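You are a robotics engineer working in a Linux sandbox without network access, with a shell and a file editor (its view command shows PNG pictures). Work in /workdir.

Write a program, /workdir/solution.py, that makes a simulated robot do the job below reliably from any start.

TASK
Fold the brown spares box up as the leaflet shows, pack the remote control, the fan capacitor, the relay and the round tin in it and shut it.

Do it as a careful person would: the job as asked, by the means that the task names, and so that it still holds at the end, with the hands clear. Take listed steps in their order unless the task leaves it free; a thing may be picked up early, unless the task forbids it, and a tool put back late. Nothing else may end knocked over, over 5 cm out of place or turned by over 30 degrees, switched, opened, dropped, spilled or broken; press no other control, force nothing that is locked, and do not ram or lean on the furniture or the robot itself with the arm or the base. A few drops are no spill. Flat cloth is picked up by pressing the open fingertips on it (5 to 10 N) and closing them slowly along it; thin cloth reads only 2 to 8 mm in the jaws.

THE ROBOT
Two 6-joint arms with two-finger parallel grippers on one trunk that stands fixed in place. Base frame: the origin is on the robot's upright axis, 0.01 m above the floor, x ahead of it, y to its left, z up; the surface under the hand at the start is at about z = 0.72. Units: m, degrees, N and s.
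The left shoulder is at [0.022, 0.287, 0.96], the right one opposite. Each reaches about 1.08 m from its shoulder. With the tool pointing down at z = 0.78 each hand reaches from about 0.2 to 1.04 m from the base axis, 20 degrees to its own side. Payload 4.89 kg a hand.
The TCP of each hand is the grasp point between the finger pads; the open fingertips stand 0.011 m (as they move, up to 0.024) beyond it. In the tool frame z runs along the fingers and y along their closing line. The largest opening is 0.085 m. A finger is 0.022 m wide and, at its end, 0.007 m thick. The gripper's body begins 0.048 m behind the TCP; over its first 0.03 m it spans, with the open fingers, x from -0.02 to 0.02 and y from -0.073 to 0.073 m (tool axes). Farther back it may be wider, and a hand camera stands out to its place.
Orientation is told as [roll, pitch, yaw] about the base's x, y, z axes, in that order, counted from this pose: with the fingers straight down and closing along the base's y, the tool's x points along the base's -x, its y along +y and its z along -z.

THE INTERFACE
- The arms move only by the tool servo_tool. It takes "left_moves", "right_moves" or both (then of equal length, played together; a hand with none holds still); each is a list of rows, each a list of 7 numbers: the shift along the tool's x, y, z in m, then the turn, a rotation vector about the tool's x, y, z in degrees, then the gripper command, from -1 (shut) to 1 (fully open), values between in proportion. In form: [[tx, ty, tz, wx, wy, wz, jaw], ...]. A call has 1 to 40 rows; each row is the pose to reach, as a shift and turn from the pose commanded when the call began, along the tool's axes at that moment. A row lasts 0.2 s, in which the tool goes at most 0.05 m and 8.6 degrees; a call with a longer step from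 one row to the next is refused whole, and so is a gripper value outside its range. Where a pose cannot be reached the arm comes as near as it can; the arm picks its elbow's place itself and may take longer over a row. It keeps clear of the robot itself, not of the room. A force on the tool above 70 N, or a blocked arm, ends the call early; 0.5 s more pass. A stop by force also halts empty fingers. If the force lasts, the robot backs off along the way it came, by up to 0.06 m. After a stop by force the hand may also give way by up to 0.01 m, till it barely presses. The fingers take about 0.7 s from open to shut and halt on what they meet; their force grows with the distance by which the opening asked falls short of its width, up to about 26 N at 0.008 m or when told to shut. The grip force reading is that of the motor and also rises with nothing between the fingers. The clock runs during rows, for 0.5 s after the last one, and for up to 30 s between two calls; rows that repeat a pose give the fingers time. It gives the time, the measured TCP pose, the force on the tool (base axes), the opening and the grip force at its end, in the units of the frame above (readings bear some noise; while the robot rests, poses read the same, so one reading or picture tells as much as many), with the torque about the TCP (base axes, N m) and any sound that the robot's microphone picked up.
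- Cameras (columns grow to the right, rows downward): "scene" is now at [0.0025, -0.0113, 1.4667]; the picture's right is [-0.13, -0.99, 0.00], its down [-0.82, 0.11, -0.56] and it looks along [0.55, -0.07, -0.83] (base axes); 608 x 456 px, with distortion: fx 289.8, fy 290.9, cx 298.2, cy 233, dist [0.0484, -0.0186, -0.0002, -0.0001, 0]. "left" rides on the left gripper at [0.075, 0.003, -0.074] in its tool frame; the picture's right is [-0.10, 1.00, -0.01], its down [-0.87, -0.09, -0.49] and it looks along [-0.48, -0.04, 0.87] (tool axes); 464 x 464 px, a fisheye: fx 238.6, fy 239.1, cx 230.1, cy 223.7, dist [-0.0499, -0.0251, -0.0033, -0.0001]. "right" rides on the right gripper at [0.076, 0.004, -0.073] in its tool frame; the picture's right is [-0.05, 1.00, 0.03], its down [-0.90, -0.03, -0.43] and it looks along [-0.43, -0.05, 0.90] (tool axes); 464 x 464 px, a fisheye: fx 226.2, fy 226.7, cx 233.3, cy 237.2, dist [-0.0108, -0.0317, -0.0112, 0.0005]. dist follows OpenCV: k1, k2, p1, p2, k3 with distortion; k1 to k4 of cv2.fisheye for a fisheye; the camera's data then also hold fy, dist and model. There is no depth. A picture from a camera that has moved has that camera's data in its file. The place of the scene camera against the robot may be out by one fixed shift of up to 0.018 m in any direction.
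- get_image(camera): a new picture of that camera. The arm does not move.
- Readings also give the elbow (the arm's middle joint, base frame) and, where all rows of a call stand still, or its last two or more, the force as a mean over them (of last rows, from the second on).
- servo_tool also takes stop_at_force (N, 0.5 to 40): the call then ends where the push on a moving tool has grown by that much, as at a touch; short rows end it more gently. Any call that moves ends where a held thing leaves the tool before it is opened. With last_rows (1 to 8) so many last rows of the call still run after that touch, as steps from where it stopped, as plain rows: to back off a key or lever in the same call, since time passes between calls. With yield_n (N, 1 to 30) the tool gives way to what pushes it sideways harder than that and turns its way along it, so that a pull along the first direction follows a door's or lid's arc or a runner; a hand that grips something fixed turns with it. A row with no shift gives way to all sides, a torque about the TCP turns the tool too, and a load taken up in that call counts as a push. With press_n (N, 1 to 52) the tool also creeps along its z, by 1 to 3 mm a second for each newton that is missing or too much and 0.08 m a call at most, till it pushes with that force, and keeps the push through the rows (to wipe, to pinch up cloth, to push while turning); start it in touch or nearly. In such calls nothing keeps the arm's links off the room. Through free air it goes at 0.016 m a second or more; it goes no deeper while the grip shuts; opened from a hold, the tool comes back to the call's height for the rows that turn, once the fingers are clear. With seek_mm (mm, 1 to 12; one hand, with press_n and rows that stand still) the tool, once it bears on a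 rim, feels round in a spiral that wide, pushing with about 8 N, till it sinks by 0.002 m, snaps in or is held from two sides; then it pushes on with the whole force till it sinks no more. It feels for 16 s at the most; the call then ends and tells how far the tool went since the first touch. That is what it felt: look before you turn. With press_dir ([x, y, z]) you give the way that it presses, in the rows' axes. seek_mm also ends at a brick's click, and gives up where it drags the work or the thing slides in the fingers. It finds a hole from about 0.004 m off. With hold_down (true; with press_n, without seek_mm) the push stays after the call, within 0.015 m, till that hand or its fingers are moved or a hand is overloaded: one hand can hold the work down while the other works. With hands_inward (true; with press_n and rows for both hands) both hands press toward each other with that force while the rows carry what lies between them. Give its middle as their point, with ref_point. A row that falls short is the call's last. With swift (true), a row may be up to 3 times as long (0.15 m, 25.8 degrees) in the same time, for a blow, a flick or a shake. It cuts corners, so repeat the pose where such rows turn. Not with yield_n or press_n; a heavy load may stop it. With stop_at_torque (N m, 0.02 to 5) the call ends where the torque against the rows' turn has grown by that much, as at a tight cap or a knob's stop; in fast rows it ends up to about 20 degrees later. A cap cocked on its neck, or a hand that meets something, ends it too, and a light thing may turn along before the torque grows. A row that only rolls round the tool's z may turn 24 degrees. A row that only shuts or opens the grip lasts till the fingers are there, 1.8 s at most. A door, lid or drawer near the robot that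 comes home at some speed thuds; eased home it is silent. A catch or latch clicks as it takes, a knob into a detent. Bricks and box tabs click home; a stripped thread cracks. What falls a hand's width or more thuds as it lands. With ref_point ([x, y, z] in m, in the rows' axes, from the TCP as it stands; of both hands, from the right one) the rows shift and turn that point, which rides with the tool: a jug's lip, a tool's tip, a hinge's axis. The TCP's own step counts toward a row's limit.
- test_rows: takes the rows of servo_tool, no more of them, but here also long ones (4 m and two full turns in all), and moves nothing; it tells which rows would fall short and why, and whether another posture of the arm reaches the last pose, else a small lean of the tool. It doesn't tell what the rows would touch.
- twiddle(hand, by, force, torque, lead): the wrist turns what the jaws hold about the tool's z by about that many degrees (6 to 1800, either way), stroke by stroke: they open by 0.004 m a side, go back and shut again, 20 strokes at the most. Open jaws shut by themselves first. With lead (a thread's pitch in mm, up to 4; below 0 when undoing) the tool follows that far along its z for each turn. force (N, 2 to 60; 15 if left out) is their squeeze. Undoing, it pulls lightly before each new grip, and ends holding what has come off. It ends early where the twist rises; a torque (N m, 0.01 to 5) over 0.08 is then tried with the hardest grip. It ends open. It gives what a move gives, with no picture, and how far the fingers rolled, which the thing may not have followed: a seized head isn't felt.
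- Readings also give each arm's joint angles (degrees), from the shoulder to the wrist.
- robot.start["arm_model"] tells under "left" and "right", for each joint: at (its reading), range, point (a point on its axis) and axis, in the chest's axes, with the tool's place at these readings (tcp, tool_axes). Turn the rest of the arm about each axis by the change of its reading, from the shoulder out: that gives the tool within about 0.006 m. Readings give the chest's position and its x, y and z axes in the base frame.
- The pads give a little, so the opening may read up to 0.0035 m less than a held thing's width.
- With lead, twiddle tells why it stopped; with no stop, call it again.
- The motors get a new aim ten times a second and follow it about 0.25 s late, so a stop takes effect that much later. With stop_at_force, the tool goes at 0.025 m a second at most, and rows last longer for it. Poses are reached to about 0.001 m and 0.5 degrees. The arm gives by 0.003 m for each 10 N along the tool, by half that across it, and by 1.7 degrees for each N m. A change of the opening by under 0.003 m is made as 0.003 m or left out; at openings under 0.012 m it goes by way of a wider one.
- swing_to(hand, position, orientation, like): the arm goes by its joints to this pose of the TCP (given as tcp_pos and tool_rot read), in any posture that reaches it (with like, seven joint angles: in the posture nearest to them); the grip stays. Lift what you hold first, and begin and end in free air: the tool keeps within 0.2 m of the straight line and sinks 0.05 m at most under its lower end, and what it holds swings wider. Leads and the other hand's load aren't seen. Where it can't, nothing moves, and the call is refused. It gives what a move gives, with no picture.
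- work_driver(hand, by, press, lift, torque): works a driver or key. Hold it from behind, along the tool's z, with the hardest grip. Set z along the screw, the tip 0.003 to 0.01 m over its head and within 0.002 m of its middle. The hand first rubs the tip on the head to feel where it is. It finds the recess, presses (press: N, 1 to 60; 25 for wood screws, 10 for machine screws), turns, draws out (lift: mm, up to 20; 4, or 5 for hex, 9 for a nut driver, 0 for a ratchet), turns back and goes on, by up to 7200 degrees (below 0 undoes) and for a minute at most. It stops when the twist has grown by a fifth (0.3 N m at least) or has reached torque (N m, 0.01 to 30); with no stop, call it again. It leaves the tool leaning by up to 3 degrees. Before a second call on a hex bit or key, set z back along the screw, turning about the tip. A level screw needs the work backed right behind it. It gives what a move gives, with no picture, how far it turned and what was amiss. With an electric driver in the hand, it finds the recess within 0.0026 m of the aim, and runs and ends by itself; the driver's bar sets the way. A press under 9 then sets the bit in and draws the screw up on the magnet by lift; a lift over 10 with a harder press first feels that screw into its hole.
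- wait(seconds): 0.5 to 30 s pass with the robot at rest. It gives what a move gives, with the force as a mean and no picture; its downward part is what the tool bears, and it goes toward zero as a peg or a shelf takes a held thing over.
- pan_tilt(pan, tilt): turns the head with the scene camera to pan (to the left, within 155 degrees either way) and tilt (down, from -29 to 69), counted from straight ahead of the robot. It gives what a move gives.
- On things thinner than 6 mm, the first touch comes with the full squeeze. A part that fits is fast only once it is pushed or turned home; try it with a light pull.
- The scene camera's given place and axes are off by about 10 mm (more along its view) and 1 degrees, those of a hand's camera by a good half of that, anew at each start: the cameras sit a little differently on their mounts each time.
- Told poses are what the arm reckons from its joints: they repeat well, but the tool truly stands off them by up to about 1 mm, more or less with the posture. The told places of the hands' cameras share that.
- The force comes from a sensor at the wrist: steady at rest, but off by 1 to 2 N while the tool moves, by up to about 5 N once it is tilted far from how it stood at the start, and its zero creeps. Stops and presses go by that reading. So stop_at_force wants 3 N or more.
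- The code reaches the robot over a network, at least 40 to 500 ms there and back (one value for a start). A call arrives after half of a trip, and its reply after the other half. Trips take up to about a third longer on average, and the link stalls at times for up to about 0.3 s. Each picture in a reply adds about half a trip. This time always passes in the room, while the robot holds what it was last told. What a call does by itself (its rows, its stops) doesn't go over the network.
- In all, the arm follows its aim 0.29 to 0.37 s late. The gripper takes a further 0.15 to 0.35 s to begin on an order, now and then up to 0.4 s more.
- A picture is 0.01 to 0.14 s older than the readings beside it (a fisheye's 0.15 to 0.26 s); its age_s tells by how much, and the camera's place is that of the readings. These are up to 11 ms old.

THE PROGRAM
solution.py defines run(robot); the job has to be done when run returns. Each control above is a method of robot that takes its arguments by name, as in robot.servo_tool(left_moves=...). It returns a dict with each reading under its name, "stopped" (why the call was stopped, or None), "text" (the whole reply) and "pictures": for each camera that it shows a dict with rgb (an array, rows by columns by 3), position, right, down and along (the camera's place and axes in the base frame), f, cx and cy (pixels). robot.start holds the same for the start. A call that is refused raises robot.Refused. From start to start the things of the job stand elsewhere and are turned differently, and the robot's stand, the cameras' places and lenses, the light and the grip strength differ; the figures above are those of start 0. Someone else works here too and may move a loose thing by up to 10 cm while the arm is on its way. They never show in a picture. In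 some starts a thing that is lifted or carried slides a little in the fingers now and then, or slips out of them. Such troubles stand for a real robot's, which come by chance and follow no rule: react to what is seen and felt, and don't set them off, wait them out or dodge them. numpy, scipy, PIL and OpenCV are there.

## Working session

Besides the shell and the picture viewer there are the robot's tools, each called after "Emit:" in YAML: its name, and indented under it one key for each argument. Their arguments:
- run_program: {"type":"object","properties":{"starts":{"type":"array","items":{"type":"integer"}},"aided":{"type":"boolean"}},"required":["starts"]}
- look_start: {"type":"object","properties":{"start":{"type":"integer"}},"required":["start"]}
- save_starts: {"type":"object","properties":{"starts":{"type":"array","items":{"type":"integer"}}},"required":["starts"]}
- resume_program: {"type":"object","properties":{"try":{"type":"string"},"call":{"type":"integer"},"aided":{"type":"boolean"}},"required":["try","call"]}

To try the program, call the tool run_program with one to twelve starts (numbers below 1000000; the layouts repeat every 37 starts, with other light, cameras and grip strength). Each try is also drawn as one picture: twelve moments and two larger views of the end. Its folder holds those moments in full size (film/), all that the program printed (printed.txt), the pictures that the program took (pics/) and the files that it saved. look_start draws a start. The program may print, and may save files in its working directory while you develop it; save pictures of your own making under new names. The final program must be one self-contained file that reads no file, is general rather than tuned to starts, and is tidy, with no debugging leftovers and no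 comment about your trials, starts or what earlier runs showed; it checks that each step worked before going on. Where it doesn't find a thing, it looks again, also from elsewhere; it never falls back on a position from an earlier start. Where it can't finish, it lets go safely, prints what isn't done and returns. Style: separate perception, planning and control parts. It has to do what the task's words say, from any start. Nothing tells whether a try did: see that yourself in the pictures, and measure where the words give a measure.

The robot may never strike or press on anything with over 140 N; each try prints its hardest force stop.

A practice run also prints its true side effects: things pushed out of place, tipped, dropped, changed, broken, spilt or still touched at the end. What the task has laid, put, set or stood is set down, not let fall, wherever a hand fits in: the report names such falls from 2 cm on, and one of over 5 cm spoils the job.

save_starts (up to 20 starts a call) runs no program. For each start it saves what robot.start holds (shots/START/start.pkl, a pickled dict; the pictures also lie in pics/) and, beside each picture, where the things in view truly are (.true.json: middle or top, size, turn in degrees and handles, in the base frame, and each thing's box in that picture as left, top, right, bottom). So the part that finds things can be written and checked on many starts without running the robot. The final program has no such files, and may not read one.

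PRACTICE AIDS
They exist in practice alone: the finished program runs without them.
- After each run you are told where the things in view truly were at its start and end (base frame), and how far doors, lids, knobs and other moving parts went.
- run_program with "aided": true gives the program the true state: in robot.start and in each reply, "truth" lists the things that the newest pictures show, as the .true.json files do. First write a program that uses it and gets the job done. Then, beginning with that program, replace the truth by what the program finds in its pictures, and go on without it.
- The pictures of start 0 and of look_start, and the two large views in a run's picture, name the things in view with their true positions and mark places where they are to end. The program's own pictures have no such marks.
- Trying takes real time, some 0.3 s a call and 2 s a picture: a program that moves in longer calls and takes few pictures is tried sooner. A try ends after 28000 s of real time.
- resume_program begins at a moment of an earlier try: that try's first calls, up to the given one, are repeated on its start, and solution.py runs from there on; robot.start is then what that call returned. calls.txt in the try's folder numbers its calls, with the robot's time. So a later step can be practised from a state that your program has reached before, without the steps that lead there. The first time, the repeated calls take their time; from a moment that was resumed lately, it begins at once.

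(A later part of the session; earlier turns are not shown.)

```bash
cd /workdir && cat src/3_strokes.py src/5_control.py
```

```text
# ======================================================================================
# Planning: strokes, as lists of moves of one hand in the box frame
# ======================================================================================

SKIM_HEIGHT, GRASP_HEIGHT = 0.7, 9.0
WALL_MIDDLE, WALL_FRONT, WALL_TOP = -68.2, -73.0, 56.4
UPPER_EDGE = (FINGER_HALF_WIDTH, 0)
ALONG_LID = axes(0, 90, 90)


class Move(NamedTuple):
    """Poses to pass at a speed (mm/s), a pause after them, and the crease angles by then.

    A move that gauges ends pressed on flat card; the height felt there corrects the moves after it.
    """
    poses: list
    speed: float = 60.0
    dwell: float = 0.0
    folds: dict = {}
    gauges: bool = False


def lowest(pose):
    """The height of the lowest corner of the fingertips."""
    pads = placed(hand_balls(round(pose.w))[0], pose)
    return (pads[:, 2] - pads[:, 3]).min()


def standing(x, y, z, R, opening=0):
    """The hand with its fingertips over a place and their lowest corner at a height."""
    pose = tip_at((x, y, 0), R, opening)
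    return pose.shifted(z=z - lowest(pose))


def gauging(x, y, R):
    """Feel the card's height, so that the fingertips can then skim the table without dragging on it."""
    above = standing(x, y, CARD + 7, R)
    return [Move([above]), Move([standing(x, y, CARD - 3.5, R)], 25, 0.5, gauges=True), Move([above])]


def touching(box, name, spot, R):
    """The shut hand on a panel's outer face, with its fingertips over a spot of the panel."""
    panel = box.panel(name)
    pads = placed(hand_balls(0)[0], tip_at((*spot, 0), panel.R.T @ R))
    over = (pads[:, :2] @ EDGE_LINES[name][:, :2].T + EDGE_LINES[name][:, 2]).max(1) < pads[:, 3]
    return tip_at(panel((*spot, -pads[over, 2:].sum(1).max())), R)


def base_hold(y, R):
    return [Move([standing(0, y, CARD + 4, R)])]


def wall_grip(R, x=0.0, y=WALL_MIDDLE):
    pose = standing(x, y, CARD + 4, R, 9)
    return [Move([pose.jaws(30)]), Move([pose.jaws(0)])]


LOW_HOLDS = {hand: [base_hold(-45 * sign, axes(sign * (roll - toward), lean, -sign * toward))
                    for lean in (50, 40) for toward in (90, 110, 70, 55) for roll in (0, 25, 50, -50)]
             for hand, sign in SIGN.items()}
BACK_HOLDS = [base_hold(45, axes(yaw, lean, toward))
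              for lean in (25, 35, 12) for toward in (150, 120, 90, 60) for yaw in (-30, -90, 30)]
WALL_GRIPS = [wall_grip(axes(yaw, lean, 180)) for lean in (0, 15, -15, 30) for yaw in (180, 0)]
SIDE_GRIPS = {f"{side}_side": [wall_grip(axes(yaw, lean, 90), sign * HALF_WIDTH, 0)
                               for lean in (0, 25, -25) for yaw in (90, -90)] for side, sign in SIGN.items()}


def grips(box):
    """The ways to take the box by a wall that stands."""
    sides = [grip for name, options in SIDE_GRIPS.items() if box[name] > 75 for grip in options]
    return WALL_GRIPS + sides if box.locked else sides


def side_strokes(box, side, hand):
    """Lift a side by friction on its edge, a little further each time, then push it far over so that it stays up."""
    name, sign = f"{side}_side", SIGN[side]
    ears = dict.fromkeys((f"{side}_front_ear", f"{side}_back_ear"), -12)

    def at(radius, height):
        pose = tip_at((sign * (HALF_WIDTH + radius), y, 0), R, spot=(sign * FINGER_HALF_WIDTH, 0))
        return pose.shifted(z=height - lowest(pose))

    def lift(start, end, height):
        edge = WALL * cos(start)
        arc = [at(radius * cos(a), height + radius * (sin(a) - sin(start)))
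               for a in steps(start, end, 3.8) for radius in [WALL - np.interp(a, (0, 8, 26, 40), (6, 10, 10, 7))]]
        return [Move([at(edge + 7, 12), at(edge + 6, 4)], 40),
                Move([at(edge + 3, height), at(edge - 6, height)], 10, folds={name: start}),
                Move(arc, folds={name: end})]

    def push(angles):
        return [touching(box.changed(**{name: a}), name, (sign * 138, y), R) for a in angles]

    for along, y, across in itertools.product((0, 8), SIGN[hand] * np.array([-10, -30, 10]), (0, 4, 8)):
        R = turn(X, SIGN[hand] * along) @ axes(0, sign * across, 180)
        if box[name] > 50:
            moves = [Move(push(steps(box[name] - 25, 70, 10)) or push([65]))]
        elif box[name] > 6:
            moves = lift(box[name], 60, 2.5)
        else:
            moves = gauging(sign * 125, y, R) + [move for end in (20, 26, 60) for move in lift(0, end, SKIM_HEIGHT)]
        yield moves + [Move(push(steps(70, 150, 10)), 50, 10, {name: 150}),
                       Move(push(steps(150, 70, 10)), folds={name: 85, **ears})]


def ear_strokes(box, name):
    """Push an ear far round its upright crease, so that it stays square."""
    front = "front" in name
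    spot = (SIGN[name.split("_")[0]] * (110 if front else 126), -108 if front else 110)
    if front:
        styles = [axes(-90 + roll, lean, -90) for lean in (25, 35, 45) for roll in (0, 15, 30)]
    else:
        styles = [axes(yaw, lean, toward) for lean in (15, 30) for toward in (100, 130, 70) for yaw in (-90, 90)]

    def push(angles):
        return [touching(box.changed(**{name: a}), name, spot, R) for a in angles]

    start, end = box[name] - 18, 148 if front else 155
    for R in styles:
        yield [Move(push([start])), Move(push(steps(start, end, 10)), 50, 4, {name: end}),
               Move(push(steps(end, 65, 10)), folds={name: 90})]


def tipping_strokes(box):
    """Take the box by a front ear and tip it forward, so that the table bends the front panels up."""
    crease = np.array([0, -HALF_DEPTH, CARD / 2])
    for lean, side, flip in itertools.product((0, 15, 30), (RIGHT, LEFT), (0, 180)):
        sign, ear = SIGN[side], box.panel(f"{side}_front_ear")
        R = turn(Z, -sign * (90 + lean)) @ ALONG_LID @ turn(Z, flip)
        pose = ear(tip_at((sign * (HALF_WIDTH + 12), -SIDE_END - 30, CARD / 2), R))
        arc = [Frame.about(crease, X, angle)(pose) for angle in range(0, 46, 3)]
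        yield [Move([pose.jaws(30)]), Move([pose]), Move(arc, dwell=1), Move(arc[::-1], folds={"front_wall": 20}),
               Move([pose.jaws(30)])]


def front_wall_strokes():
    """Get the fingers under the front panels and push the wall upright."""
    def at(radius, angle):
        place = (x, -HALF_DEPTH - radius * cos(angle), radius * sin(angle) - CARD / 2)
        return tip_at(place, axes(yaw, 45, -90), spot=UPPER_EDGE)

    for yaw, x in itertools.product((-90, -80), (0, -20)):
        yield [Move([at(135, 10), at(100, 13)]), Move([at(96, 22), at(88, 30)], 25),
               Move([at(86, a) for a in steps(30, 65, 5)], folds={"front_wall": 65}),
               Move([at(65, 70), at(45, 75), at(41.5, 88), at(41.5, 90.7)], 30, 4, {"front_wall": 90}),
               Move([at(70, 30), at(110, 22)], 40, folds={"front_wall": 50})]


def roll_strokes(yaw):
    """One finger stands the front wall up, the other rolls its top over and the inner wall down."""
    def at(wall, rolled, lean, slack=0):
        inner = Box(front_wall=wall, wall_top=min(rolled, 90), inner_wall=max(0, rolled - 90)).panel("inner_wall")
        across, outward = np.array([0, cos(lean), sin(lean)]), -inner.R[:, 2]
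        finger = inner((0, -INNER_START - 35, 0)) + outward * max(0, -FINGER_THICKNESS * outward @ across)
        opening = min(wall - 15, 58) if rolled < 80 else (finger[1] - WALL_FRONT) / across[1] + slack
        return tip_at(finger - across * opening / 2, axes(yaw, lean, -90), opening)

    def slanted(poses):
        lift = FINGER_HALF_WIDTH * abs(sin(slant))
        return [tip_at(pose.backed(lift).tip, pose.R @ turn(Y, -slant * cos(yaw)), pose.w) for pose in poses]

    paths = [[at(a, 0, 60 - a / 3) for a in range(45, 91, 5)]]
    paths += [[at(90, a + more, 30, 4) for more in (10, 20, 30)] for a in (0, 30, 60)]
    paths += [[at(90, a + more, np.interp(a + more, (110, 170), (30, 0))) for more in (5, 10, 15)]
              for a in range(90, 150, 15)]
    for slant in (0, 12, -12, 24):
        yield [Move(slanted([at(45, 0, 45).shifted(y=-30)])), *(Move(slanted(path), 100, folds=ROLLED) for path in paths)]


ROLLED = dict.fromkeys(("left_side", "right_side", "left_front_ear", "right_front_ear", "front_wall", "wall_top",
                        "inner_wall"), 89.6)


def tab_stroke(yaw, lean):
    """Squeeze the rolled wall at its foot; then loosen and squeeze it, so that its tabs find their slots."""
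    def at(height, opening):
        return tip_at((0, WALL_FRONT + max(opening, 9.7) / 2, height), axes(yaw, lean, 180), opening)

    return [Move([at(23, 26), at(12, 28)], 25, folds=ROLLED), Move([at(12, w) for w in (24, 20, 15, 10, 0)], 10),
            *(Move([at(12, 9).jaws(opening)]) for opening in (14, 0, 14))]


def top_holds(yaw):
    """Fingertips across the top of the rolled wall, by choice on the side away from the other hand's camera."""
    return [[Move([standing(sign * x, -65.5, WALL_TOP + 7, axes(90 - sign * aside + roll, lean, 90 - sign * aside))],
                  folds=ROLLED)]
            for sign in (cos(yaw), -cos(yaw)) for aside in (90, 70, 50, 30, 10) for lean in (35, 25) for x in (65, 78)
            for roll in (90, -90, 0)]


def back_wall_strokes(box):
    """Get under the flap of the tipped box, and swing it with lid and back wall up past upright."""
    def at(angle):
        return touching(box.changed(back_wall=angle), "flap", spot, R)

    for (toward, spot), roll in itertools.product(((165, (-66, 276)), (135, (-64, 288)), (100, (-50, 290))),
                                                  (35, 90, -35, -90)):
        R = axes(toward + roll, 52, toward)
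        under = at(0).shifted(z=12.5 - at(0).tip[2])
        yield [Move([under.shifted(45 * cos(toward), 45 * sin(toward))]), Move([under], 50, folds={"back_wall": 15}),
               Move([at(a) for a in steps(10, 98, 4)], 75, 5, {"back_wall": 98}),
               Move([at(a) for a in steps(98, 36, 5)], 100, folds={"back_wall": 42}),
               Move([at(36).shifted(50 * cos(toward), 50 * sin(toward))], folds={"back_wall": 42})]


def pinch_stroke(box, name, spot, R, end, dwell):
    """Take a panel by its faces, turn it about its crease and bring it back to where it will rest."""
    def at(angle, back, opening):
        return box.changed(**{name: angle}).panel(name)(tip_at((*spot, CARD / 2), R, opening).backed(back))

    start, rest = box[name], 0.56 * end
    return [Move([at(start, 55, 30)]), Move([at(start, 0, 30), at(start, 0, 12)]), Move([at(start, 0, 12).jaws(0)]),
            Move([at(a, 0, 0) for a in steps(start, end, 6)], dwell=dwell, folds={name: end}),
            Move([at(a, 0, 0) for a in steps(end, rest, 7)], folds={name: rest}),
            Move([at(rest, 0, 0).jaws(25)]), Move([at(rest, 55, 25)])]


def wing_strokes(box, side):
    spot = (SIGN[side] * 123, LID_START + 93)
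    return [pinch_stroke(box, f"{side}_wing", spot, turn(Z, -SIGN[side] * aside) @ ALONG_LID @ turn(Z, flip), 110, 0.5)
            for aside in (0, 20, 40) for flip in (0, 180)]


def wing_squeezes(box, side):
    """With one finger behind the lid, plough a half folded wing nearly flat, so that it stays square."""
    name, sign = f"{side}_wing", SIGN[side]

    def at(inward, above, below, back=0):
        R = turn(Z, -sign * np.interp(inward, (-25, 35), (5, 34))) @ ALONG_LID
        opening = above + CARD / 2 + below
        place = (sign * (WING_START - inward), LID_START + 96 + back, opening / 2 - below)
        pose = tip_at(place, R, opening, (sign * FINGER_HALF_WIDTH, 0))
        return box.panel("lid")(pose._replace(R=R @ turn(Z, flip)))

    for flip in (0, 180):
        plough = [at(-20, 23, 6), at(-9, 29, 6), at(0, 32, 6), at(12, 31, 4)]
        yield [Move([at(-38, 21, 6, 40), at(-38, 21, 6)]), Move(plough, 25, folds={name: 112}),
               Move([at(22, 27, 2), at(29, 20, 0)], 25, folds={name: 146}),
               Move([at(34, 11, 0)], 25, 6, {name: 162}),
               Move([at(30, 40, 3), at(-20, 42, 4), at(-20, 42, 4, 40)], 50, folds={name: 92})]


def flap_strokes(box):
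    return [pinch_stroke(box, "flap", (x, LID_END + 28), turn(Z, aside) @ ALONG_LID @ turn(Z, flip), 112, 3)
            for aside, x in ((45, -10), (30, -10), (60, -10), (-30, 10), (-45, 10)) for flip in (0, 180)]


def lid_strokes(box):
    """Push the lid up and over; then one finger backs the back wall while the other presses it down."""
    def behind(wall, lid, along, lean, clear=0):
        opening = np.interp(wall, (55, 90), (20, 80))
        place = box.changed(back_wall=wall, lid=lid).panel("lid")((0, LID_START + along, -clear))
        edge = opening / 2 + (FINGER_THICKNESS if lean < 180 - wall - lid else 0)
        return flipped(tip_at(place, axes(0, lean, 90), opening, (0, -edge)))

    def astride(lid, along=72):
        place = box.changed(back_wall=90, lid=lid).panel("lid")((0, LID_START + along, 0))
        return flipped(tip_at(place, axes(0, np.degrees(np.arccos((72 - place[1]) / 80)), 90), 80, (0, -40)))

    def flipped(pose):
        return pose._replace(R=pose.R @ turn(Z, flip))

    start = box["back_wall"]
    for lean, flip in itertools.product((78, 60), (0, 180)):
        rise = [behind(start + (90 - start) * f, 14.4 * f, 115 - 34 * f, lean + (70 - lean) * f)
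                for f in np.linspace(0, 1, 13)]
        over = [behind(90, a, np.interp(a, (15, 40), (81, 72)), np.interp(a, (15, 65), (70, 32)))
                for a in range(20, 61, 5)]
        yield [Move([behind(start, 0, 115, lean, 20).shifted(y=45), behind(start, 0, 115, lean, 20)]),
               Move(rise, 75, folds={"back_wall": 90, "lid": 15}), Move(over + [astride(65), astride(69)], 40, folds={"lid": 69}),
               Move([astride(a) for a in (71, 74, 77, 80)], 10, folds={"lid": 80}),
               Move([astride(a, 70) for a in (84, 87)], 15, folds={"lid": 87, "flap": 90}),
               Move([astride(a, 70) for a in range(88, 93)], 5, 0.5, {"lid": 92}),
               Move([astride(92, 70).shifted(y=12, z=40)], 50)]


def tuck_strokes(box):
    """Stand before the box while its lid is pushed over, then push the flap in behind the front wall."""
    def at(place):
        return tip_at(place, axes(-90, 45, -90), 70, UPPER_EDGE)

    def on_flap(lid, flap, along):
        return at(box.changed(back_wall=90, lid=lid, flap=flap).panel("flap")((0, LID_END + along, 0)))

    before, stop = at((0, WALL_FRONT - 32, 45)), at((0, WALL_FRONT - 0.5, 45))
    tuck = [on_flap(69, 119, 21), on_flap(71, 116, 20), on_flap(73, 112, 19), on_flap(75, 108, 17)]
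    return [[Move([before, stop], 25), Move([before, before.shifted(z=65), on_flap(67, 35, 24)]),
             Move([on_flap(67, a, 22) for a in range(50, 121, 10)], 25), Move(tuck, 10),
             Move([tuck[-1].shifted(y=-35), before], 50)]]


def grasps(name, items, box):
    """Ways to take an item from above: the room that the fingers have, the pose there and the pose in the box."""
    kind, item = ITEMS[name], items[name]
    turns, offsets = range(0, 180, 15 if kind.round else 90), (0, 13, -13) if item.size[1] > MAX_OPENING else (0,)
    for yaw, offset, flip, play in itertools.product(turns, offsets, (0, 180), (12, 7)):
        across_pins = yaw > 0 and not kind.round
        width = item.size[1] + 2 * kind.pins if across_pins else item.size[0]
        if width + play < MAX_OPENING:
            pick = item.frame(tip_at((0, offset, GRASP_HEIGHT - item.size[2] / 2), axes(yaw - 90 + flip), width))
            balls = placed(np.vstack(hand_balls(round(width + play))), pick)
            room = min(1 if across_pins else play / 2, box.clearance(balls),
                       *(item_clearance(other, items[other], balls) for other in items if other != name))
            for way in (1, -1):
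                x, y = kind.slot
                put = tip_at((x - way * offset, y, CARD + GRASP_HEIGHT), axes(90 - 90 * way + flip), width)
                yield room, pick.jaws(width + play), put


def item_clearance(name, item, balls):
    if ITEMS[name].round:
        return item._replace(size=item.size * Z).clearance(balls) - item.size[0] / 2
    return item.grown(Y * ITEMS[name].pins).clearance(balls)


def looking(eye, target):
    """The poses, rolled all round, in which a hand's camera sees a target from an eye."""
    for yaw in range(0, 360, 30):
        R = turn(swing(axes(yaw) @ CLEAR_SIGHT, unit(target - eye)), 1) @ axes(yaw)
        yield Pose(eye - R @ CAMERA_PLACE, R, MAX_OPENING)


# ======================================================================================
# Control
# ======================================================================================

ROW_TIME, ROW_TURN, CALL_ROWS, CALL_TURN = 0.2, 8.0, 40, 150.0
LANDING_FORCE = 12.0


def blend(pose, other, share):
    return Pose(pose.p + (other.p - pose.p) * share, pose.R @ turn(turn_between(pose.R, other.R), share), other.w)


def in_rows(stations, speed, flowing):
    """Spreads stations, each a pose for every moving hand, over rows; flowing rows may pass them by."""
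    lengths = [max(max(np.linalg.norm(after[hand].p - pose.p) / (speed * ROW_TIME),
                       np.linalg.norm(turn_between(pose.R, after[hand].R)) / ROW_TURN, 1e-3)
                   for hand, pose in before.items()) for before, after in zip(stations, stations[1:])]
    times = np.cumsum([0, *(lengths if flowing else np.ceil(lengths))])
    rows = []
    for at in np.interp(steps(0, times[-1], 1), times, range(len(times))):
        leg = int(np.ceil(at - 1e-6)) - 1
        rows.append({hand: blend(pose, stations[leg + 1][hand], at - leg) for hand, pose in stations[leg].items()})
    return rows


class Hands:
    """Moves the two hands through poses in the base frame and takes their pictures."""

    def __init__(self, robot):
        self.robot, self.reading, self.clicks = robot, robot.start, 0
        self.aim = {hand: self.measured(hand) for hand in HANDS}
        self.mounts = {camera: np.zeros(6) for camera in (*HANDS, "scene")}
        self.pressing, self.carrier = set(), None

    def measured(self, hand):
        R = Rotation.from_euler("xyz", self.reading[f"{hand}_tool_rot"], degrees=True).as_matrix() @ DOWN
        opening = np.clip(self.reading[f"{hand}_grip_width"] * 1000, 0, MAX_OPENING)
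        return Pose(np.array(self.reading[f"{hand}_tcp_pos"]) * 1000, R, opening)

    def arm(self, hand):
        return Arm(hand, self.measured(hand))

    def aim_as_measured(self, *hands):
        for hand in hands:
            self.aim[hand] = self.measured(hand).jaws(self.aim[hand].w)

    def row(self, hand, pose):
        aim = self.aim[hand]
        jaw = np.clip(2 * pose.w / MAX_OPENING - 1, -1, 1)
        return [float(value) for value in (*aim.R.T @ (pose.p - aim.p) / 1000, *turn_between(aim.R, pose.R), jaw)]

    def play(self, paths, speed=60.0, still=1, flowing=False, **options):
        """Moves hands through equally many poses each. Tells whether a stop_at_force ended it."""
        stations = [{hand: self.aim[hand] for hand in paths}] + [dict(zip(paths, at)) for at in zip(*paths.values())]
        rows = in_rows(stations, speed, flowing) + stations[-1:] * still
        while rows:
            call = list(itertools.takewhile(
                lambda row: all(np.linalg.norm(self.row(*item)[3:6]) < CALL_TURN for item in row.items()),
                rows[:CALL_ROWS]))
            moves = {f"{hand}_moves": [self.row(hand, row[hand]) for row in call] for hand in paths}
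            self.reading = self.robot.servo_tool(**moves, **options)
            text, done = self.reading["text"], len(call)
            self.clicks += "".join(re.findall(r"heard:.*", text)).count("click")
            self.aim.update(call[-1])
            if self.reading["stopped"] or "out of reach" in text:
                self.aim_as_measured(*HANDS)
                if "left the tool" not in text:
                    if not self.reading["stopped"]:
                        raise Blocked("a pose was out of reach")
                    if "stop_at_force" in options:
                        return True
                    raise Failed(self.reading["stopped"])
                if self.carrier:
                    self.carrier = None
                    raise Failed("the item slipped out of the fingers")
                done = int((re.findall(r"stopped in row (\d+)", text) or [done])[0])
            rows = rows[done:]
        return False

    def follow(self, hand, route):
        """Flies along a route through free air and comes to rest."""
        self.play({hand: route[:1]}, 120, still=0)
        self.play({hand: route[1:]}, 220, still=2, flowing=True)
        self.aim_as_measured(hand)

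    def grip(self, hand, opening):
        self.play({hand: [self.aim[hand].jaws(opening)]})

    def loosen(self, hand, by=8.0):
        self.grip(hand, min(MAX_OPENING, self.measured(hand).w + by))

    def press(self, hand, force, path=None):
        """Bears down with a force, along a path if one is given, and keeps it up afterwards."""
        if hand not in self.pressing and force > LANDING_FORCE:
            self.press(hand, LANDING_FORCE)
        self.play({hand: path or [self.aim[hand]]}, 40, still=5, press_n=force, hold_down=True,
                  press_dir=[float(value) for value in -self.aim[hand].R[2]])
        self.aim_as_measured(*HANDS)
        self.pressing.add(hand)

    def ease(self, hand):
        """Ends a press, but stays in touch."""
        if hand in self.pressing:
            self.press(hand, 2)
            self.pressing.remove(hand)

    def wait(self, seconds):
        self.reading = self.robot.wait(seconds=seconds)

    def view(self, camera):
        self.wait(0.5)
        picture = self.robot.get_image(camera=camera)["pictures"][camera]
        return View(picture, np.vstack([self.arm(hand).balls for hand in HANDS]), self.mounts[camera])
```

```bash
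cd /workdir && cat src/4_planner.py; cat spy.py; cat ed.py
```

```text
# ======================================================================================
# Planning: where the box has to stand, which strokes fit, and the ways between them
# ======================================================================================

ARM_GAP, CARD_GAP, SAFE_HEIGHT, VIEW_DISTANCE = 5.0, 18.0, 80.0, 180.0
PARKING = {LEFT: (370,), RIGHT: (-370, -550, -730)}
DETOURS = [Z * rise for rise in (0, 60, 140, 230)] + [
    (aside * cos(way), aside * sin(way), rise)
    for aside in (50, 120, 220) for rise in (20, 90, 200) for way in range(0, 360, 45)]


def clears_card(box, stroke):
    """Whether only the pads meet the card at the end of each move."""
    for move in stroke:
        box = box.changed(**move.folds)
        pose = box.frame(move.poses[-1])
        if box.clearance(placed(hand_balls(max(round(pose.w), 4))[1], pose)) < -2:
            return False
    return True


def edge_shifts(box, eye, names):
    """The rays from an eye to the box's edges, and how visibly each edge shifts with each named value."""
    points = box.rim()
    rays, distances = unit(points - eye), np.linalg.norm(points - eye, axis=1)
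    across = unit(np.cross(rays, box.rim(np.cross(EDGE_OUTWARD, Z)) - points))
    across *= np.sign((across * (box.rim(EDGE_OUTWARD) - points)).sum(1))[:, None]
    beyond = np.min([box.depth(eye, unit(points + across * out - eye)) for out in (3, 8)], 0)
    contrast = np.where(np.isinf(beyond), 1, 0.4 * (beyond > distances + 8))
    shifts = [((box.changed(**{name: box[name] + 1}).rim() - points) * across).sum(1) for name in names]
    return rays, np.transpose(shifts * contrast * np.minimum(1, 250 / distances))


def remoteness(place, other):
    """About how far the corners of the base move between two places of the box."""
    return np.linalg.norm(place.frame.o - other.frame.o) + 1.2 * abs(place["yaw"] - other["yaw"])


def slide_path(box, place):
    """The boxes on the way from one place to another."""
    return [box.changed(**{key: box[key] + (place[key] - box[key]) * share for key in ("x", "y", "yaw")})
            for share in steps(0, 1, 0.125)]


def within_reach(hand, pose):
    """A pose, shifted toward or away from the shoulder as far as the arm needs."""
    for _ in range(6):
        arm = Arm(hand, pose)
        shift = max(0, 22 - arm.near_slack) - max(0, 12 - arm.far_slack)
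        if abs(shift) < 1:
            break
        pose = pose.shifted(*arm.outward * shift)
    return pose


def glide(hand, start, goal):
    """Poses toward a goal, in which the wrist's last joint turns evenly."""
    first_roll, last_roll = Arm(hand, start).roll, Arm(hand, goal).roll
    shift, tilt = goal.p - start.p, swing(start.R[:, 2], goal.R[:, 2])
    poses = []
    for share in steps(0, 1, 1 / max(np.linalg.norm(shift) / 15, abs(last_roll - first_roll) / 8,
                                     np.linalg.norm(tilt) / 6, 1)):
        pose = within_reach(hand, Pose(start.p + shift * share, turn(tilt, share) @ start.R, goal.w))
        excess = first_roll + (last_roll - first_roll) * share - Arm(hand, pose).roll
        poses.append(pose._replace(R=pose.R @ turn(Z, SIGN[hand] * excess)))
    return poses[:-1] + [goal]


class Planner:
    """Keeps arms and box within reach, clear of each other and clear of what else is on the table."""

    def __init__(self, home, leaflet, tray):
        self.home, self.table, self.tray = home, home["z"], tray
        unsurveyed = Block(home.frame(Frame(np.array([300.0, 650.0, 85.0]), np.eye(3))), np.array([600, 600, 170]))
        self.obstacles = [leaflet.grown(12), unsurveyed]
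        self.loaded_tray = [tray.grown((4, 4, 16))] if tray else []
        corners = np.array([(x, y, -1) for x in (-1, 1) for y in (-1, 1)]) / 2
        feet = [home.frame(corners * (2 * HALF_WIDTH, 2 * LID_START, 0)), home.frame([(0, LID_END, 0)]),
                *(block.frame(corners * block.size) for block in (leaflet, tray) if block)]
        self.known_table = cv2.convexHull(np.float32(np.vstack(feet)[:, :2]))
        self.parkings = {hand: [within_reach(hand, Pose(home.frame((-80, y, 290)), axes(), 0)) for y in PARKING[hand]]
                         for hand in HANDS}
        self.awkward = []

    def slack(self, arm, over_tray=False):
        """How far an arm is from the nearest of its limits and of the obstacles."""
        blocks = self.obstacles + ([] if over_tray else self.loaded_tray)
        return min(arm.far_slack - 8, arm.near_slack - 15, 170 - abs(arm.roll),
                   (arm.body[:, 2] - arm.body[:, 3]).min() - self.table - 2,
                   *(block.clearance(arm.balls) for block in blocks))

    def swept(self, hand, stroke, place):
        """Balls round all that an arm sweeps in a stroke, or None where it can't make the stroke."""
        balls = []
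        for pose in (pose for move in stroke for pose in move.poses[:-1:4] + move.poses[-1:]):
            arm = Arm(hand, place.frame(pose))
            if self.slack(arm) < 0:
                return None
            balls.append(arm.body)
        return np.vstack(balls)

    def clears_parked(self, hand, balls):
        """Whether the other hand can park clear of an arm's balls."""
        return any(gap(balls, Arm(OTHER[hand], pose).body) > ARM_GAP for pose in self.parkings[OTHER[hand]])

    def choose(self, place, options):
        """A stroke for each hand that has options, such that the arms keep apart; or None.

        The hand named first is the last to arrive.
        """
        @functools.cache
        def swept(hand, number):
            return self.swept(hand, options[hand][number], place)

        def possible(hand):
            return ((stroke, swept(hand, number)) for number, stroke in enumerate(options.get(hand, ()))
                    if swept(hand, number) is not None)

        def gets_in(stroke, other_stroke):
            entry, other_pose = place.frame(stroke[0].poses[0]), place.frame(other_stroke[0].poses[-1])
            start, other_arm = self.parking(hand, [other_pose]), Arm(OTHER[hand], other_pose)
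            if gap(Arm(hand, start).body, other_arm.body) < CARD_GAP:
                start = within_reach(hand, entry.shifted(z=3 * SAFE_HEIGHT))
            return self.route(hand, start, entry, place.changed(**stroke[0].folds), other_arm)

        hand = next(iter(options))
        for stroke, balls in possible(hand):
            if OTHER[hand] not in options and self.clears_parked(hand, balls):
                return {hand: stroke}
            for other_stroke, other_balls in possible(OTHER[hand]):
                if gap(balls, other_balls) > ARM_GAP and gets_in(stroke, other_stroke):
                    return {hand: stroke, OTHER[hand]: other_stroke}
        return None

    def box_clearance(self, box):
        rim = np.insert(box.rim(), 3, 0, 1)
        return np.array([block.clearance(rim) for block in self.obstacles + self.loaded_tray])

    def places(self, box):
        """Where the box stands, then the places near its first one that it can slide to; none that proved awkward."""
        yaws = self.home["yaw"] + np.arange(-45, 76, 15) if grips(box) else [box["yaw"]]
        middles = self.home.frame(grid((-120, 121), (-180, 101), 0, 20)).reshape(-1, 3)
        places = [box.changed(x=x, y=y, yaw=yaw) for x, y, _ in middles for yaw in yaws
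                  if cv2.pointPolygonTest(self.known_table, (x, y), True) > 55]
        least = np.minimum(self.box_clearance(box) - 1, 0)
        for place in [box, *sorted(places, key=lambda place: remoteness(place, box) + remoteness(place, self.home) / 2)]:
            if (all(remoteness(place, other) > 10 for other in self.awkward)
                    and all((self.box_clearance(passed) >= least).all() for passed in slide_path(box, place)[::-3])):
                yield place

    def stage(self, box, ways):
        """The nearest place for the box at which one of some ways to do a step fits, and the strokes of its phases.

        A way is a list of phases; a phase gives each hand the strokes that it may choose from.
        """
        ways = [[{hand: [stroke for stroke in strokes if clears_card(box, stroke)] for hand, strokes in phase.items()}
                 for phase in way] for way in ways]
        for place in self.places(box):
            for way in ways:
                chosen = list(itertools.takewhile(bool, (self.choose(place, phase) for phase in way)))
                if len(chosen) == len(way):
                    return place, chosen
        raise Failed("the hands can't get at the box")

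    def carrying_hold(self, hand, holds, box, place):
        """The first of some holds that a hand can keep while the box slides to a place, or None."""
        path = [box, *slide_path(box, place)]
        for hold in holds:
            rolls = [Arm(hand, passed.frame(hold[-1].poses[-1])).roll for passed in path]
            sweeps = (self.swept(hand, hold, passed) for passed in path)
            if (np.ptp(rolls) < 180 and clears_card(box, hold[:1])
                    and all(balls is not None and self.clears_parked(hand, balls) for balls in sweeps)):
                return hold
        return None

    def free_looks(self, hand, eye, target, box, other_arm):
        """The poses, with their arms, in which a hand has room to look from an eye at a target."""
        for pose in looking(eye, target):
            arm = Arm(hand, pose)
            if self.slack(arm) > 0 and min(box.clearance(arm.balls), gap(arm.balls, other_arm.balls)) > 15:
                yield pose, arm

    def viewpoint(self, hand, eye, target, roll, box, other_arm):
        """A pose that looks at a target from as near an eye as the arm allows, its wrist nearest to a roll."""
        outward = unit((eye - SHOULDER[hand]) * (1, 1, 0))
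        for shift in (0, -30, 30, -60, 60, -100, 100, -150, 150):
            looks = list(self.free_looks(hand, eye + outward * shift, target, box, other_arm))
            if looks:
                return min(looks, key=lambda look: abs(look[1].roll - roll))[0]
        return None

    def best_viewpoints(self, hand, now, box, creases, other_arm):
        """Poses that show the box's place and some creases, the most telling first and all well apart."""
        rim, roll, ranked = box.rim(), Arm(hand, now).roll, []
        target = np.mean([rim.mean(0)] + [rim[edges_beyond(name)].mean(0) for name in creases], 0)
        height = max(rim[:, 2].max() - self.table, WALL) + VIEW_DISTANCE
        for eye in box.frame(grid((-210, 131), (-280, 281), height, 80)).reshape(-1, 3):
            rays, shifts = edge_shifts(box, eye, ("x", "y", "yaw", *creases))
            for pose, arm in self.free_looks(hand, eye, target, box, other_arm):
                balls = np.vstack([arm.balls, other_arm.balls])
                seen = (rays @ pose.R @ CAMERA_AXIS > cos(48)) & ~hidden(eye, rays, balls)
                variance = np.trace(np.linalg.inv(shifts[seen].T @ shifts[seen] + 0.01 * np.eye(shifts.shape[1])))
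                effort = np.linalg.norm(pose.p - now.p) + 3 * abs(arm.roll - roll)
                ranked.append((np.log(variance) + effort / 2500, eye, pose))
        while ranked:
            _, eye, pose = min(ranked, key=lambda option: option[0])
            ranked = [option for option in ranked if np.linalg.norm(option[1] - eye) > 100]
            yield pose

    def transfer(self, box, options):
        """The nearest place for the box at which a hand can make one of some grasps; that hand and the grasp."""
        def reaches(hand, pose):
            arms = [Arm(hand, pose.shifted(z=rise)) for rise in (0, SAFE_HEIGHT)]
            return all(self.slack(arm, True) > 0 and self.clears_parked(hand, arm.body) for arm in arms)

        options = [(hand, pick, put) for hand in (RIGHT, LEFT) for _, pick, put in options if reaches(hand, pick)]
        for place in self.places(box):
            fitting = [(abs(Arm(hand, pick).roll - Arm(hand, place.frame(put)).roll) + 400 * (hand == LEFT), hand, pick, put)
                       for hand, pick, put in options if reaches(hand, place.frame(put))]
            if fitting:
                return place, *min(fitting, key=lambda option: option[0])[1:]
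        raise Failed("no hand reaches both the item and the box")

    def parking(self, hand, other_poses):
        """A pose high up on a hand's own side of the work, well clear of some poses of the other hand."""
        def room(pose):
            return min([gap(Arm(hand, pose).body, Arm(OTHER[hand], other).body) for other in other_poses] + [120])

        return max(self.parkings[hand], key=room)

    def route(self, hand, start, goal, box, other_arm):
        """A free way up from a start and across to a goal, or to above a low one; or None."""
        def has_room(arm, margin=0.0):
            apart = min(gap(arm.body, other_arm.balls), gap(arm.hand, other_arm.balls) - margin)
            return min(self.slack(arm, True), apart) > -4

        def free(pose):
            margin = min([CARD_GAP] + [np.linalg.norm(pose.p - end.p) / 5 for end in (start, goal)])
            arm = Arm(hand, pose)
            return has_room(arm, margin) and box.clearance(arm.balls) > margin - 2

        def ways_out(end):
            rises = steps(0, max(0, self.table + SAFE_HEIGHT - end.tip[2]), 10)
            lift = (within_reach(hand, end.shifted(z=rise)) for rise in rises)
            *_, top = end, *itertools.takewhile(lambda pose: has_room(Arm(hand, pose)), lift)
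            for detour in DETOURS:
                poses = glide(hand, top, within_reach(hand, top.shifted(*detour)))
                if all(map(free, poses)):
                    yield [top] + poses

        for out, back in zip(ways_out(start), ways_out(goal)):
            across = glide(hand, out[-1], back[-1])
            if all(map(free, across)):
                return out + across + back[::-1]
        return None


# ---------------- development wrapper ----------------
import base64, builtins, pickle, sys, time, traceback, types
np.set_printoptions(precision=1, suppress=True, linewidth=200)
_m = sys.modules['sol'] = types.ModuleType('sol')
for _n, _c in list(globals().items()):
    if isinstance(_c, type) and _c.__module__ == Box.__module__ and _c is not Box: _c.__module__ = 'sol'; setattr(_m, _n, _c)
Box.__module__ = 'sol'; _m.Box = Box
SH = dict(zip(list(PANELS)[1:], 'LS RS LFE RFE FW WT IW LBE RBE BW LID LW RW FL'.split()))
TN = {n: 'brown spares box ' + {'left_wing': 'left lid wing', 'right_wing': 'right lid wing', 'flap': 'lid flap'}.get(n, n.replace('_', ' ')) for n in SH}
def log(*a): open('log.txt', 'a').write(' '.join(map(str, a)) + '\n')
def print(*a): log('PRINT', *a); builtins.print(*a)
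def V(v): return '(' + ' '.join(f'{x:.1f}' for x in v) + ')'
class Spy:
    def __init__(s, robot, n):
        s.r, s.n, s.Refused, s.start, s.T, s.shown, s.box, s.job, s.views = robot, n, robot.Refused, robot.start, {}, {}, None, None, []
        if 'left_tcp_pos' not in s.start: s.start = robot.wait(seconds=.5); s.n += 1
        s.truth(s.start)
    def truth(s, r):
        t = r.get('truth')
        if not t: return
        T = {x['name']: x for x in (t.get('things', t) if isinstance(t, dict) else t)}; s.T.update(T)
        A, B = [], []
        if 'brown spares box' in T: b = T['brown spares box']; A.append((0, 0)); B.append(b['centre'][:2])
        for n in ('back_wall', 'left_side', 'right_side', 'front_wall'):
            if TN[n] in T: A.append(PANELS[n].crease); B.append(T[TN[n]]['pivot'][:2])
        if len(A) > 3:
            A = np.array(A, float); B = np.array(B) * 1000; a = A - A.mean(0); c = B - B.mean(0); b = s.T.get('brown spares box')
            yaw = np.degrees(np.arctan2((a[:, 0] * c[:, 1] - a[:, 1] * c[:, 0]).sum(), (a * c).sum())); o = B.mean(0) - turn(Z, yaw)[:2, :2] @ A.mean(0)
            s.box = Box(x=o[0], y=o[1], yaw=yaw, z=s.box['z'] if s.box else (sum(b['foot_top_z']) + b['centre'][2]) / 3 * 1000 - 1.5)
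        if s.box: s.box = s.box.changed(**{n: s.T[TN[n]]['now'] for n in SH if TN[n] in s.T})
    def __getattr__(s, name):
        def call(**kw):
            s.n += 1; r = getattr(s.r, name)(**kw); s.truth(r)
            b = s.box or s.job.box
            if name in ('servo_tool', 'wait') and b:
                out = f"  {s.n} "
                for h in HANDS:
                    F = b.frame.R.T @ r[h + '_ft_force']
                    if h + '_moves' in kw:
                        R = Rotation.from_euler('xyz', r[h + '_tool_rot'], degrees=True).as_matrix() @ DOWN; w = r[h + '_grip_width'] * 1000
                        out += f"{h[0].upper()}{V(b.frame.inverse()(Pose(np.array(r[h + '_tcp_pos']) * 1000, R, np.clip(w, 0, 85)).tip))}" + (f'w{w:.1f}' if w > 1.5 else '') + (f'F{V(F)} ' if abs(F).max() > 2.5 else ' ')
                    elif abs(F - s.shown.get(h, 0)).max() > 5: out += f'F{h[0]}{V(F)} '
                    else: continue
                    s.shown[h] = F
                out += ''.join(f'{k}={kw[k]} ' for k in ('press_n', 'stop_at_force', 'seconds') if k in kw)
                if s.box:
                    for n in SH:
                        if abs(b[n] - s.shown.get(n, 0)) > 1.5: out += f'{SH[n]}={b[n]:.0f} '; s.shown[n] = b[n]
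                    p = s.shown.setdefault('box', b); d = np.r_[p.frame.inverse()(b.frame.o)[:2], b['yaw'] - p['yaw']]
                    if abs(d * (1, 1, 2)).max() > 1.5: out += f'moved{V(d)} '; s.shown['box'] = b
                    if s.T['brown spares box']['tilt'] > 1: out += f"tilt{s.T['brown spares box']['tilt']} "
                    for n in ('remote control', 'fan capacitor', 'relay', 'round tin', 'blue picking tray'):
                        if n in s.T:
                            c = np.array(s.T[n]['centre']) * 1000
                            if abs(c - s.shown.setdefault(n, c)).max() > 1.5: out += f"{n.split()[-1]}{V(b.frame.inverse()(c))}{s.T[n]['yaw'] - b['yaw']:.0f}/{s.T[n]['tilt']} "; s.shown[n] = c
                ex = [l for l in r['text'].split('\n') if not l.startswith(('left_', 'right_', 'chest', 'head', 'clock', 'left joints', 'right joints', 'stops so far'))]
                if out.split()[1:] != ['seconds=0.5'] or ex: log(out + ('!! ' + ' / '.join(ex) if ex else ''))
            return r
        return call
def err(spy, box):
    if not spy.box: return ' '.join(f'{SH[n]}={box[n]:.0f}' for n in SH if box[n] > 2 and box[n] != 89.6)
    t = spy.box
    return f"err{V(np.r_[t.frame.inverse()(box.frame.o), box['yaw'] - t['yaw']])} " + ' '.join(f'{SH[n]}={box[n]:.0f}/{t[n]:.0f}' for n in SH if abs(box[n] - t[n]) > 2)
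def run(robot):
    snap = SNAP and pickle.loads(base64.b64decode(SNAP)); t0 = time.time()
    spy = Spy(robot, snap['n'] if snap else 0); job = spy.job = Job(spy); ALL = LOW_HOLDS[LEFT] + LOW_HOLDS[RIGHT] + BACK_HOLDS + WALL_GRIPS; snaps = {}; rec = []
    if snap:
        job.__dict__.update(snap['job']); job.holds = {h: ALL[i] for h, i in snap['holds'].items()}; job.hands.aim = snap['aim']; job.hands.mounts = snap['mounts']; job.hands.pressing = set(job.holds)
    def view(camera, view=job.hands.view):
        v = view(camera)
        rec.append(dict(camera=camera, picture={k: x for k, x in v.picture.items() if k != 'rgb'}, poses={h: job.hands.measured(h) for h in HANDS}, mount=v.mount, belief=job.box, true=spy.box, T=dict(spy.T), step=i, n=spy.n))
        return v
    job.hands.view = view
    def locate_(box, v, loose, unknown, locate=locate):
        f = locate(box, v, loose, unknown); rec[-1].update(loose=loose, unknown=unknown)
        log(f' LOOK{len(rec) - 1}', f and err(spy, f), *(f'{SH[n]}:{f[n]:.1f}' for n in unknown if f))
        if CHEAT and spy.box and (not f or remoteness(f, spy.box) > 3.5 or any(abs(f[n] - spy.box[n]) > 3 for n in (*loose, *unknown))):
            log('  CHEAT'); return box.changed(**{n: spy.box[n] for n in ('x', 'y', 'yaw', *loose, *unknown)})
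        return f
    def true_item(n):
        t = spy.T[n]; return Block(Frame(np.array(t['centre']) * 1000 - turn(Z, t['yaw']) @ Y * ITEMS[n].pins / 2, turn(Z, t['yaw'])), np.array(t['size']) * 1000 - Y * ITEMS[n].pins)
    def item_err(n, f):
        if not f or n not in spy.T: return f'{n}:{f and V(f.frame.o)}'
        t = true_item(n); return f"{n}:{V(np.r_[t.frame.inverse()(f.frame.o), (turn_between(t.frame.R, f.frame.R)[2] + 90) % 180 - 90, (f.size - t.size)[:2]])}"
    def find_items_(views, *a, find_items=find_items):
        names = [n for n in ITEMS if n not in job.packed]; f = find_items(views, *a); rec[-1].update(items=names, count=len(views), args=a)
        log(f' ITEMS{len(rec) - 1}', *(item_err(n, f.get(n)) for n in names))
        return {n: true_item(n) for n in names} if CHEAT > 1 else f
    def confirm_item_(v, n, item, confirm_item=confirm_item):
        f = confirm_item(v, n, item); rec[-1].update(confirm=(n, item)); log(f' CONFIRM{len(rec) - 1}', item_err(n, f))
        return f if CHEAT < 2 else np.linalg.norm(true_item(n).frame.o - item.frame.o) < 4 and item
    globals().update(locate=locate_, find_items=find_items_, confirm_item=confirm_item_)
    try:
        for i, (label, step) in enumerate(job.steps()):
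            if snap and i < snap['i']: continue
            snaps[i] = pickle.dumps(dict(i=i, n=spy.n, job={k: v for k, v in job.__dict__.items() if k not in ('hands', 'holds')}, aim=job.hands.aim, mounts=job.hands.mounts,
                                         holds={h: k for h, x in job.holds.items() for k, y in enumerate(ALL) if x is y}))
            if i > LAST: break
            if 'experiment' in globals() and i >= EXP_AT: experiment(job, spy); break
            log(f"STEP {i} {label} call={spy.n} t={job.hands.reading['clock']:.0f}/{time.time() - t0:.0f}")
            ok = attempt(job, label, step)
            log(' END', ok, job.box and err(spy, job.box))
            if not ok: break
        else: log(f"ALL DONE t={job.hands.reading['clock']:.0f}/{time.time() - t0:.0f}")
        job.stand_clear()
    except Exception: log('CRASH', traceback.format_exc())
    pickle.dump(dict(snaps=snaps, rec=rec), open('dev.pkl', 'wb'))
import glob
def sub(f,a,b,n=1):
    f=glob.glob(f'src/{f}*')[0] if len(f)==1 else f; s=open(f).read(); assert s.count(a)==n or (n==0 and a in s),(f,s.count(a),a); open(f,'w').write(s.replace(a,b))
def between(f,a,b,new):
    f=glob.glob(f'src/{f}*')[0] if len(f)==1 else f; s=open(f).read(); assert s.count(a)==1,(s.count(a),a); i=s.index(a); j=s.index(b,i+len(a)) if b else len(s); open(f,'w').write(s[:i]+new+s[j:])
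```

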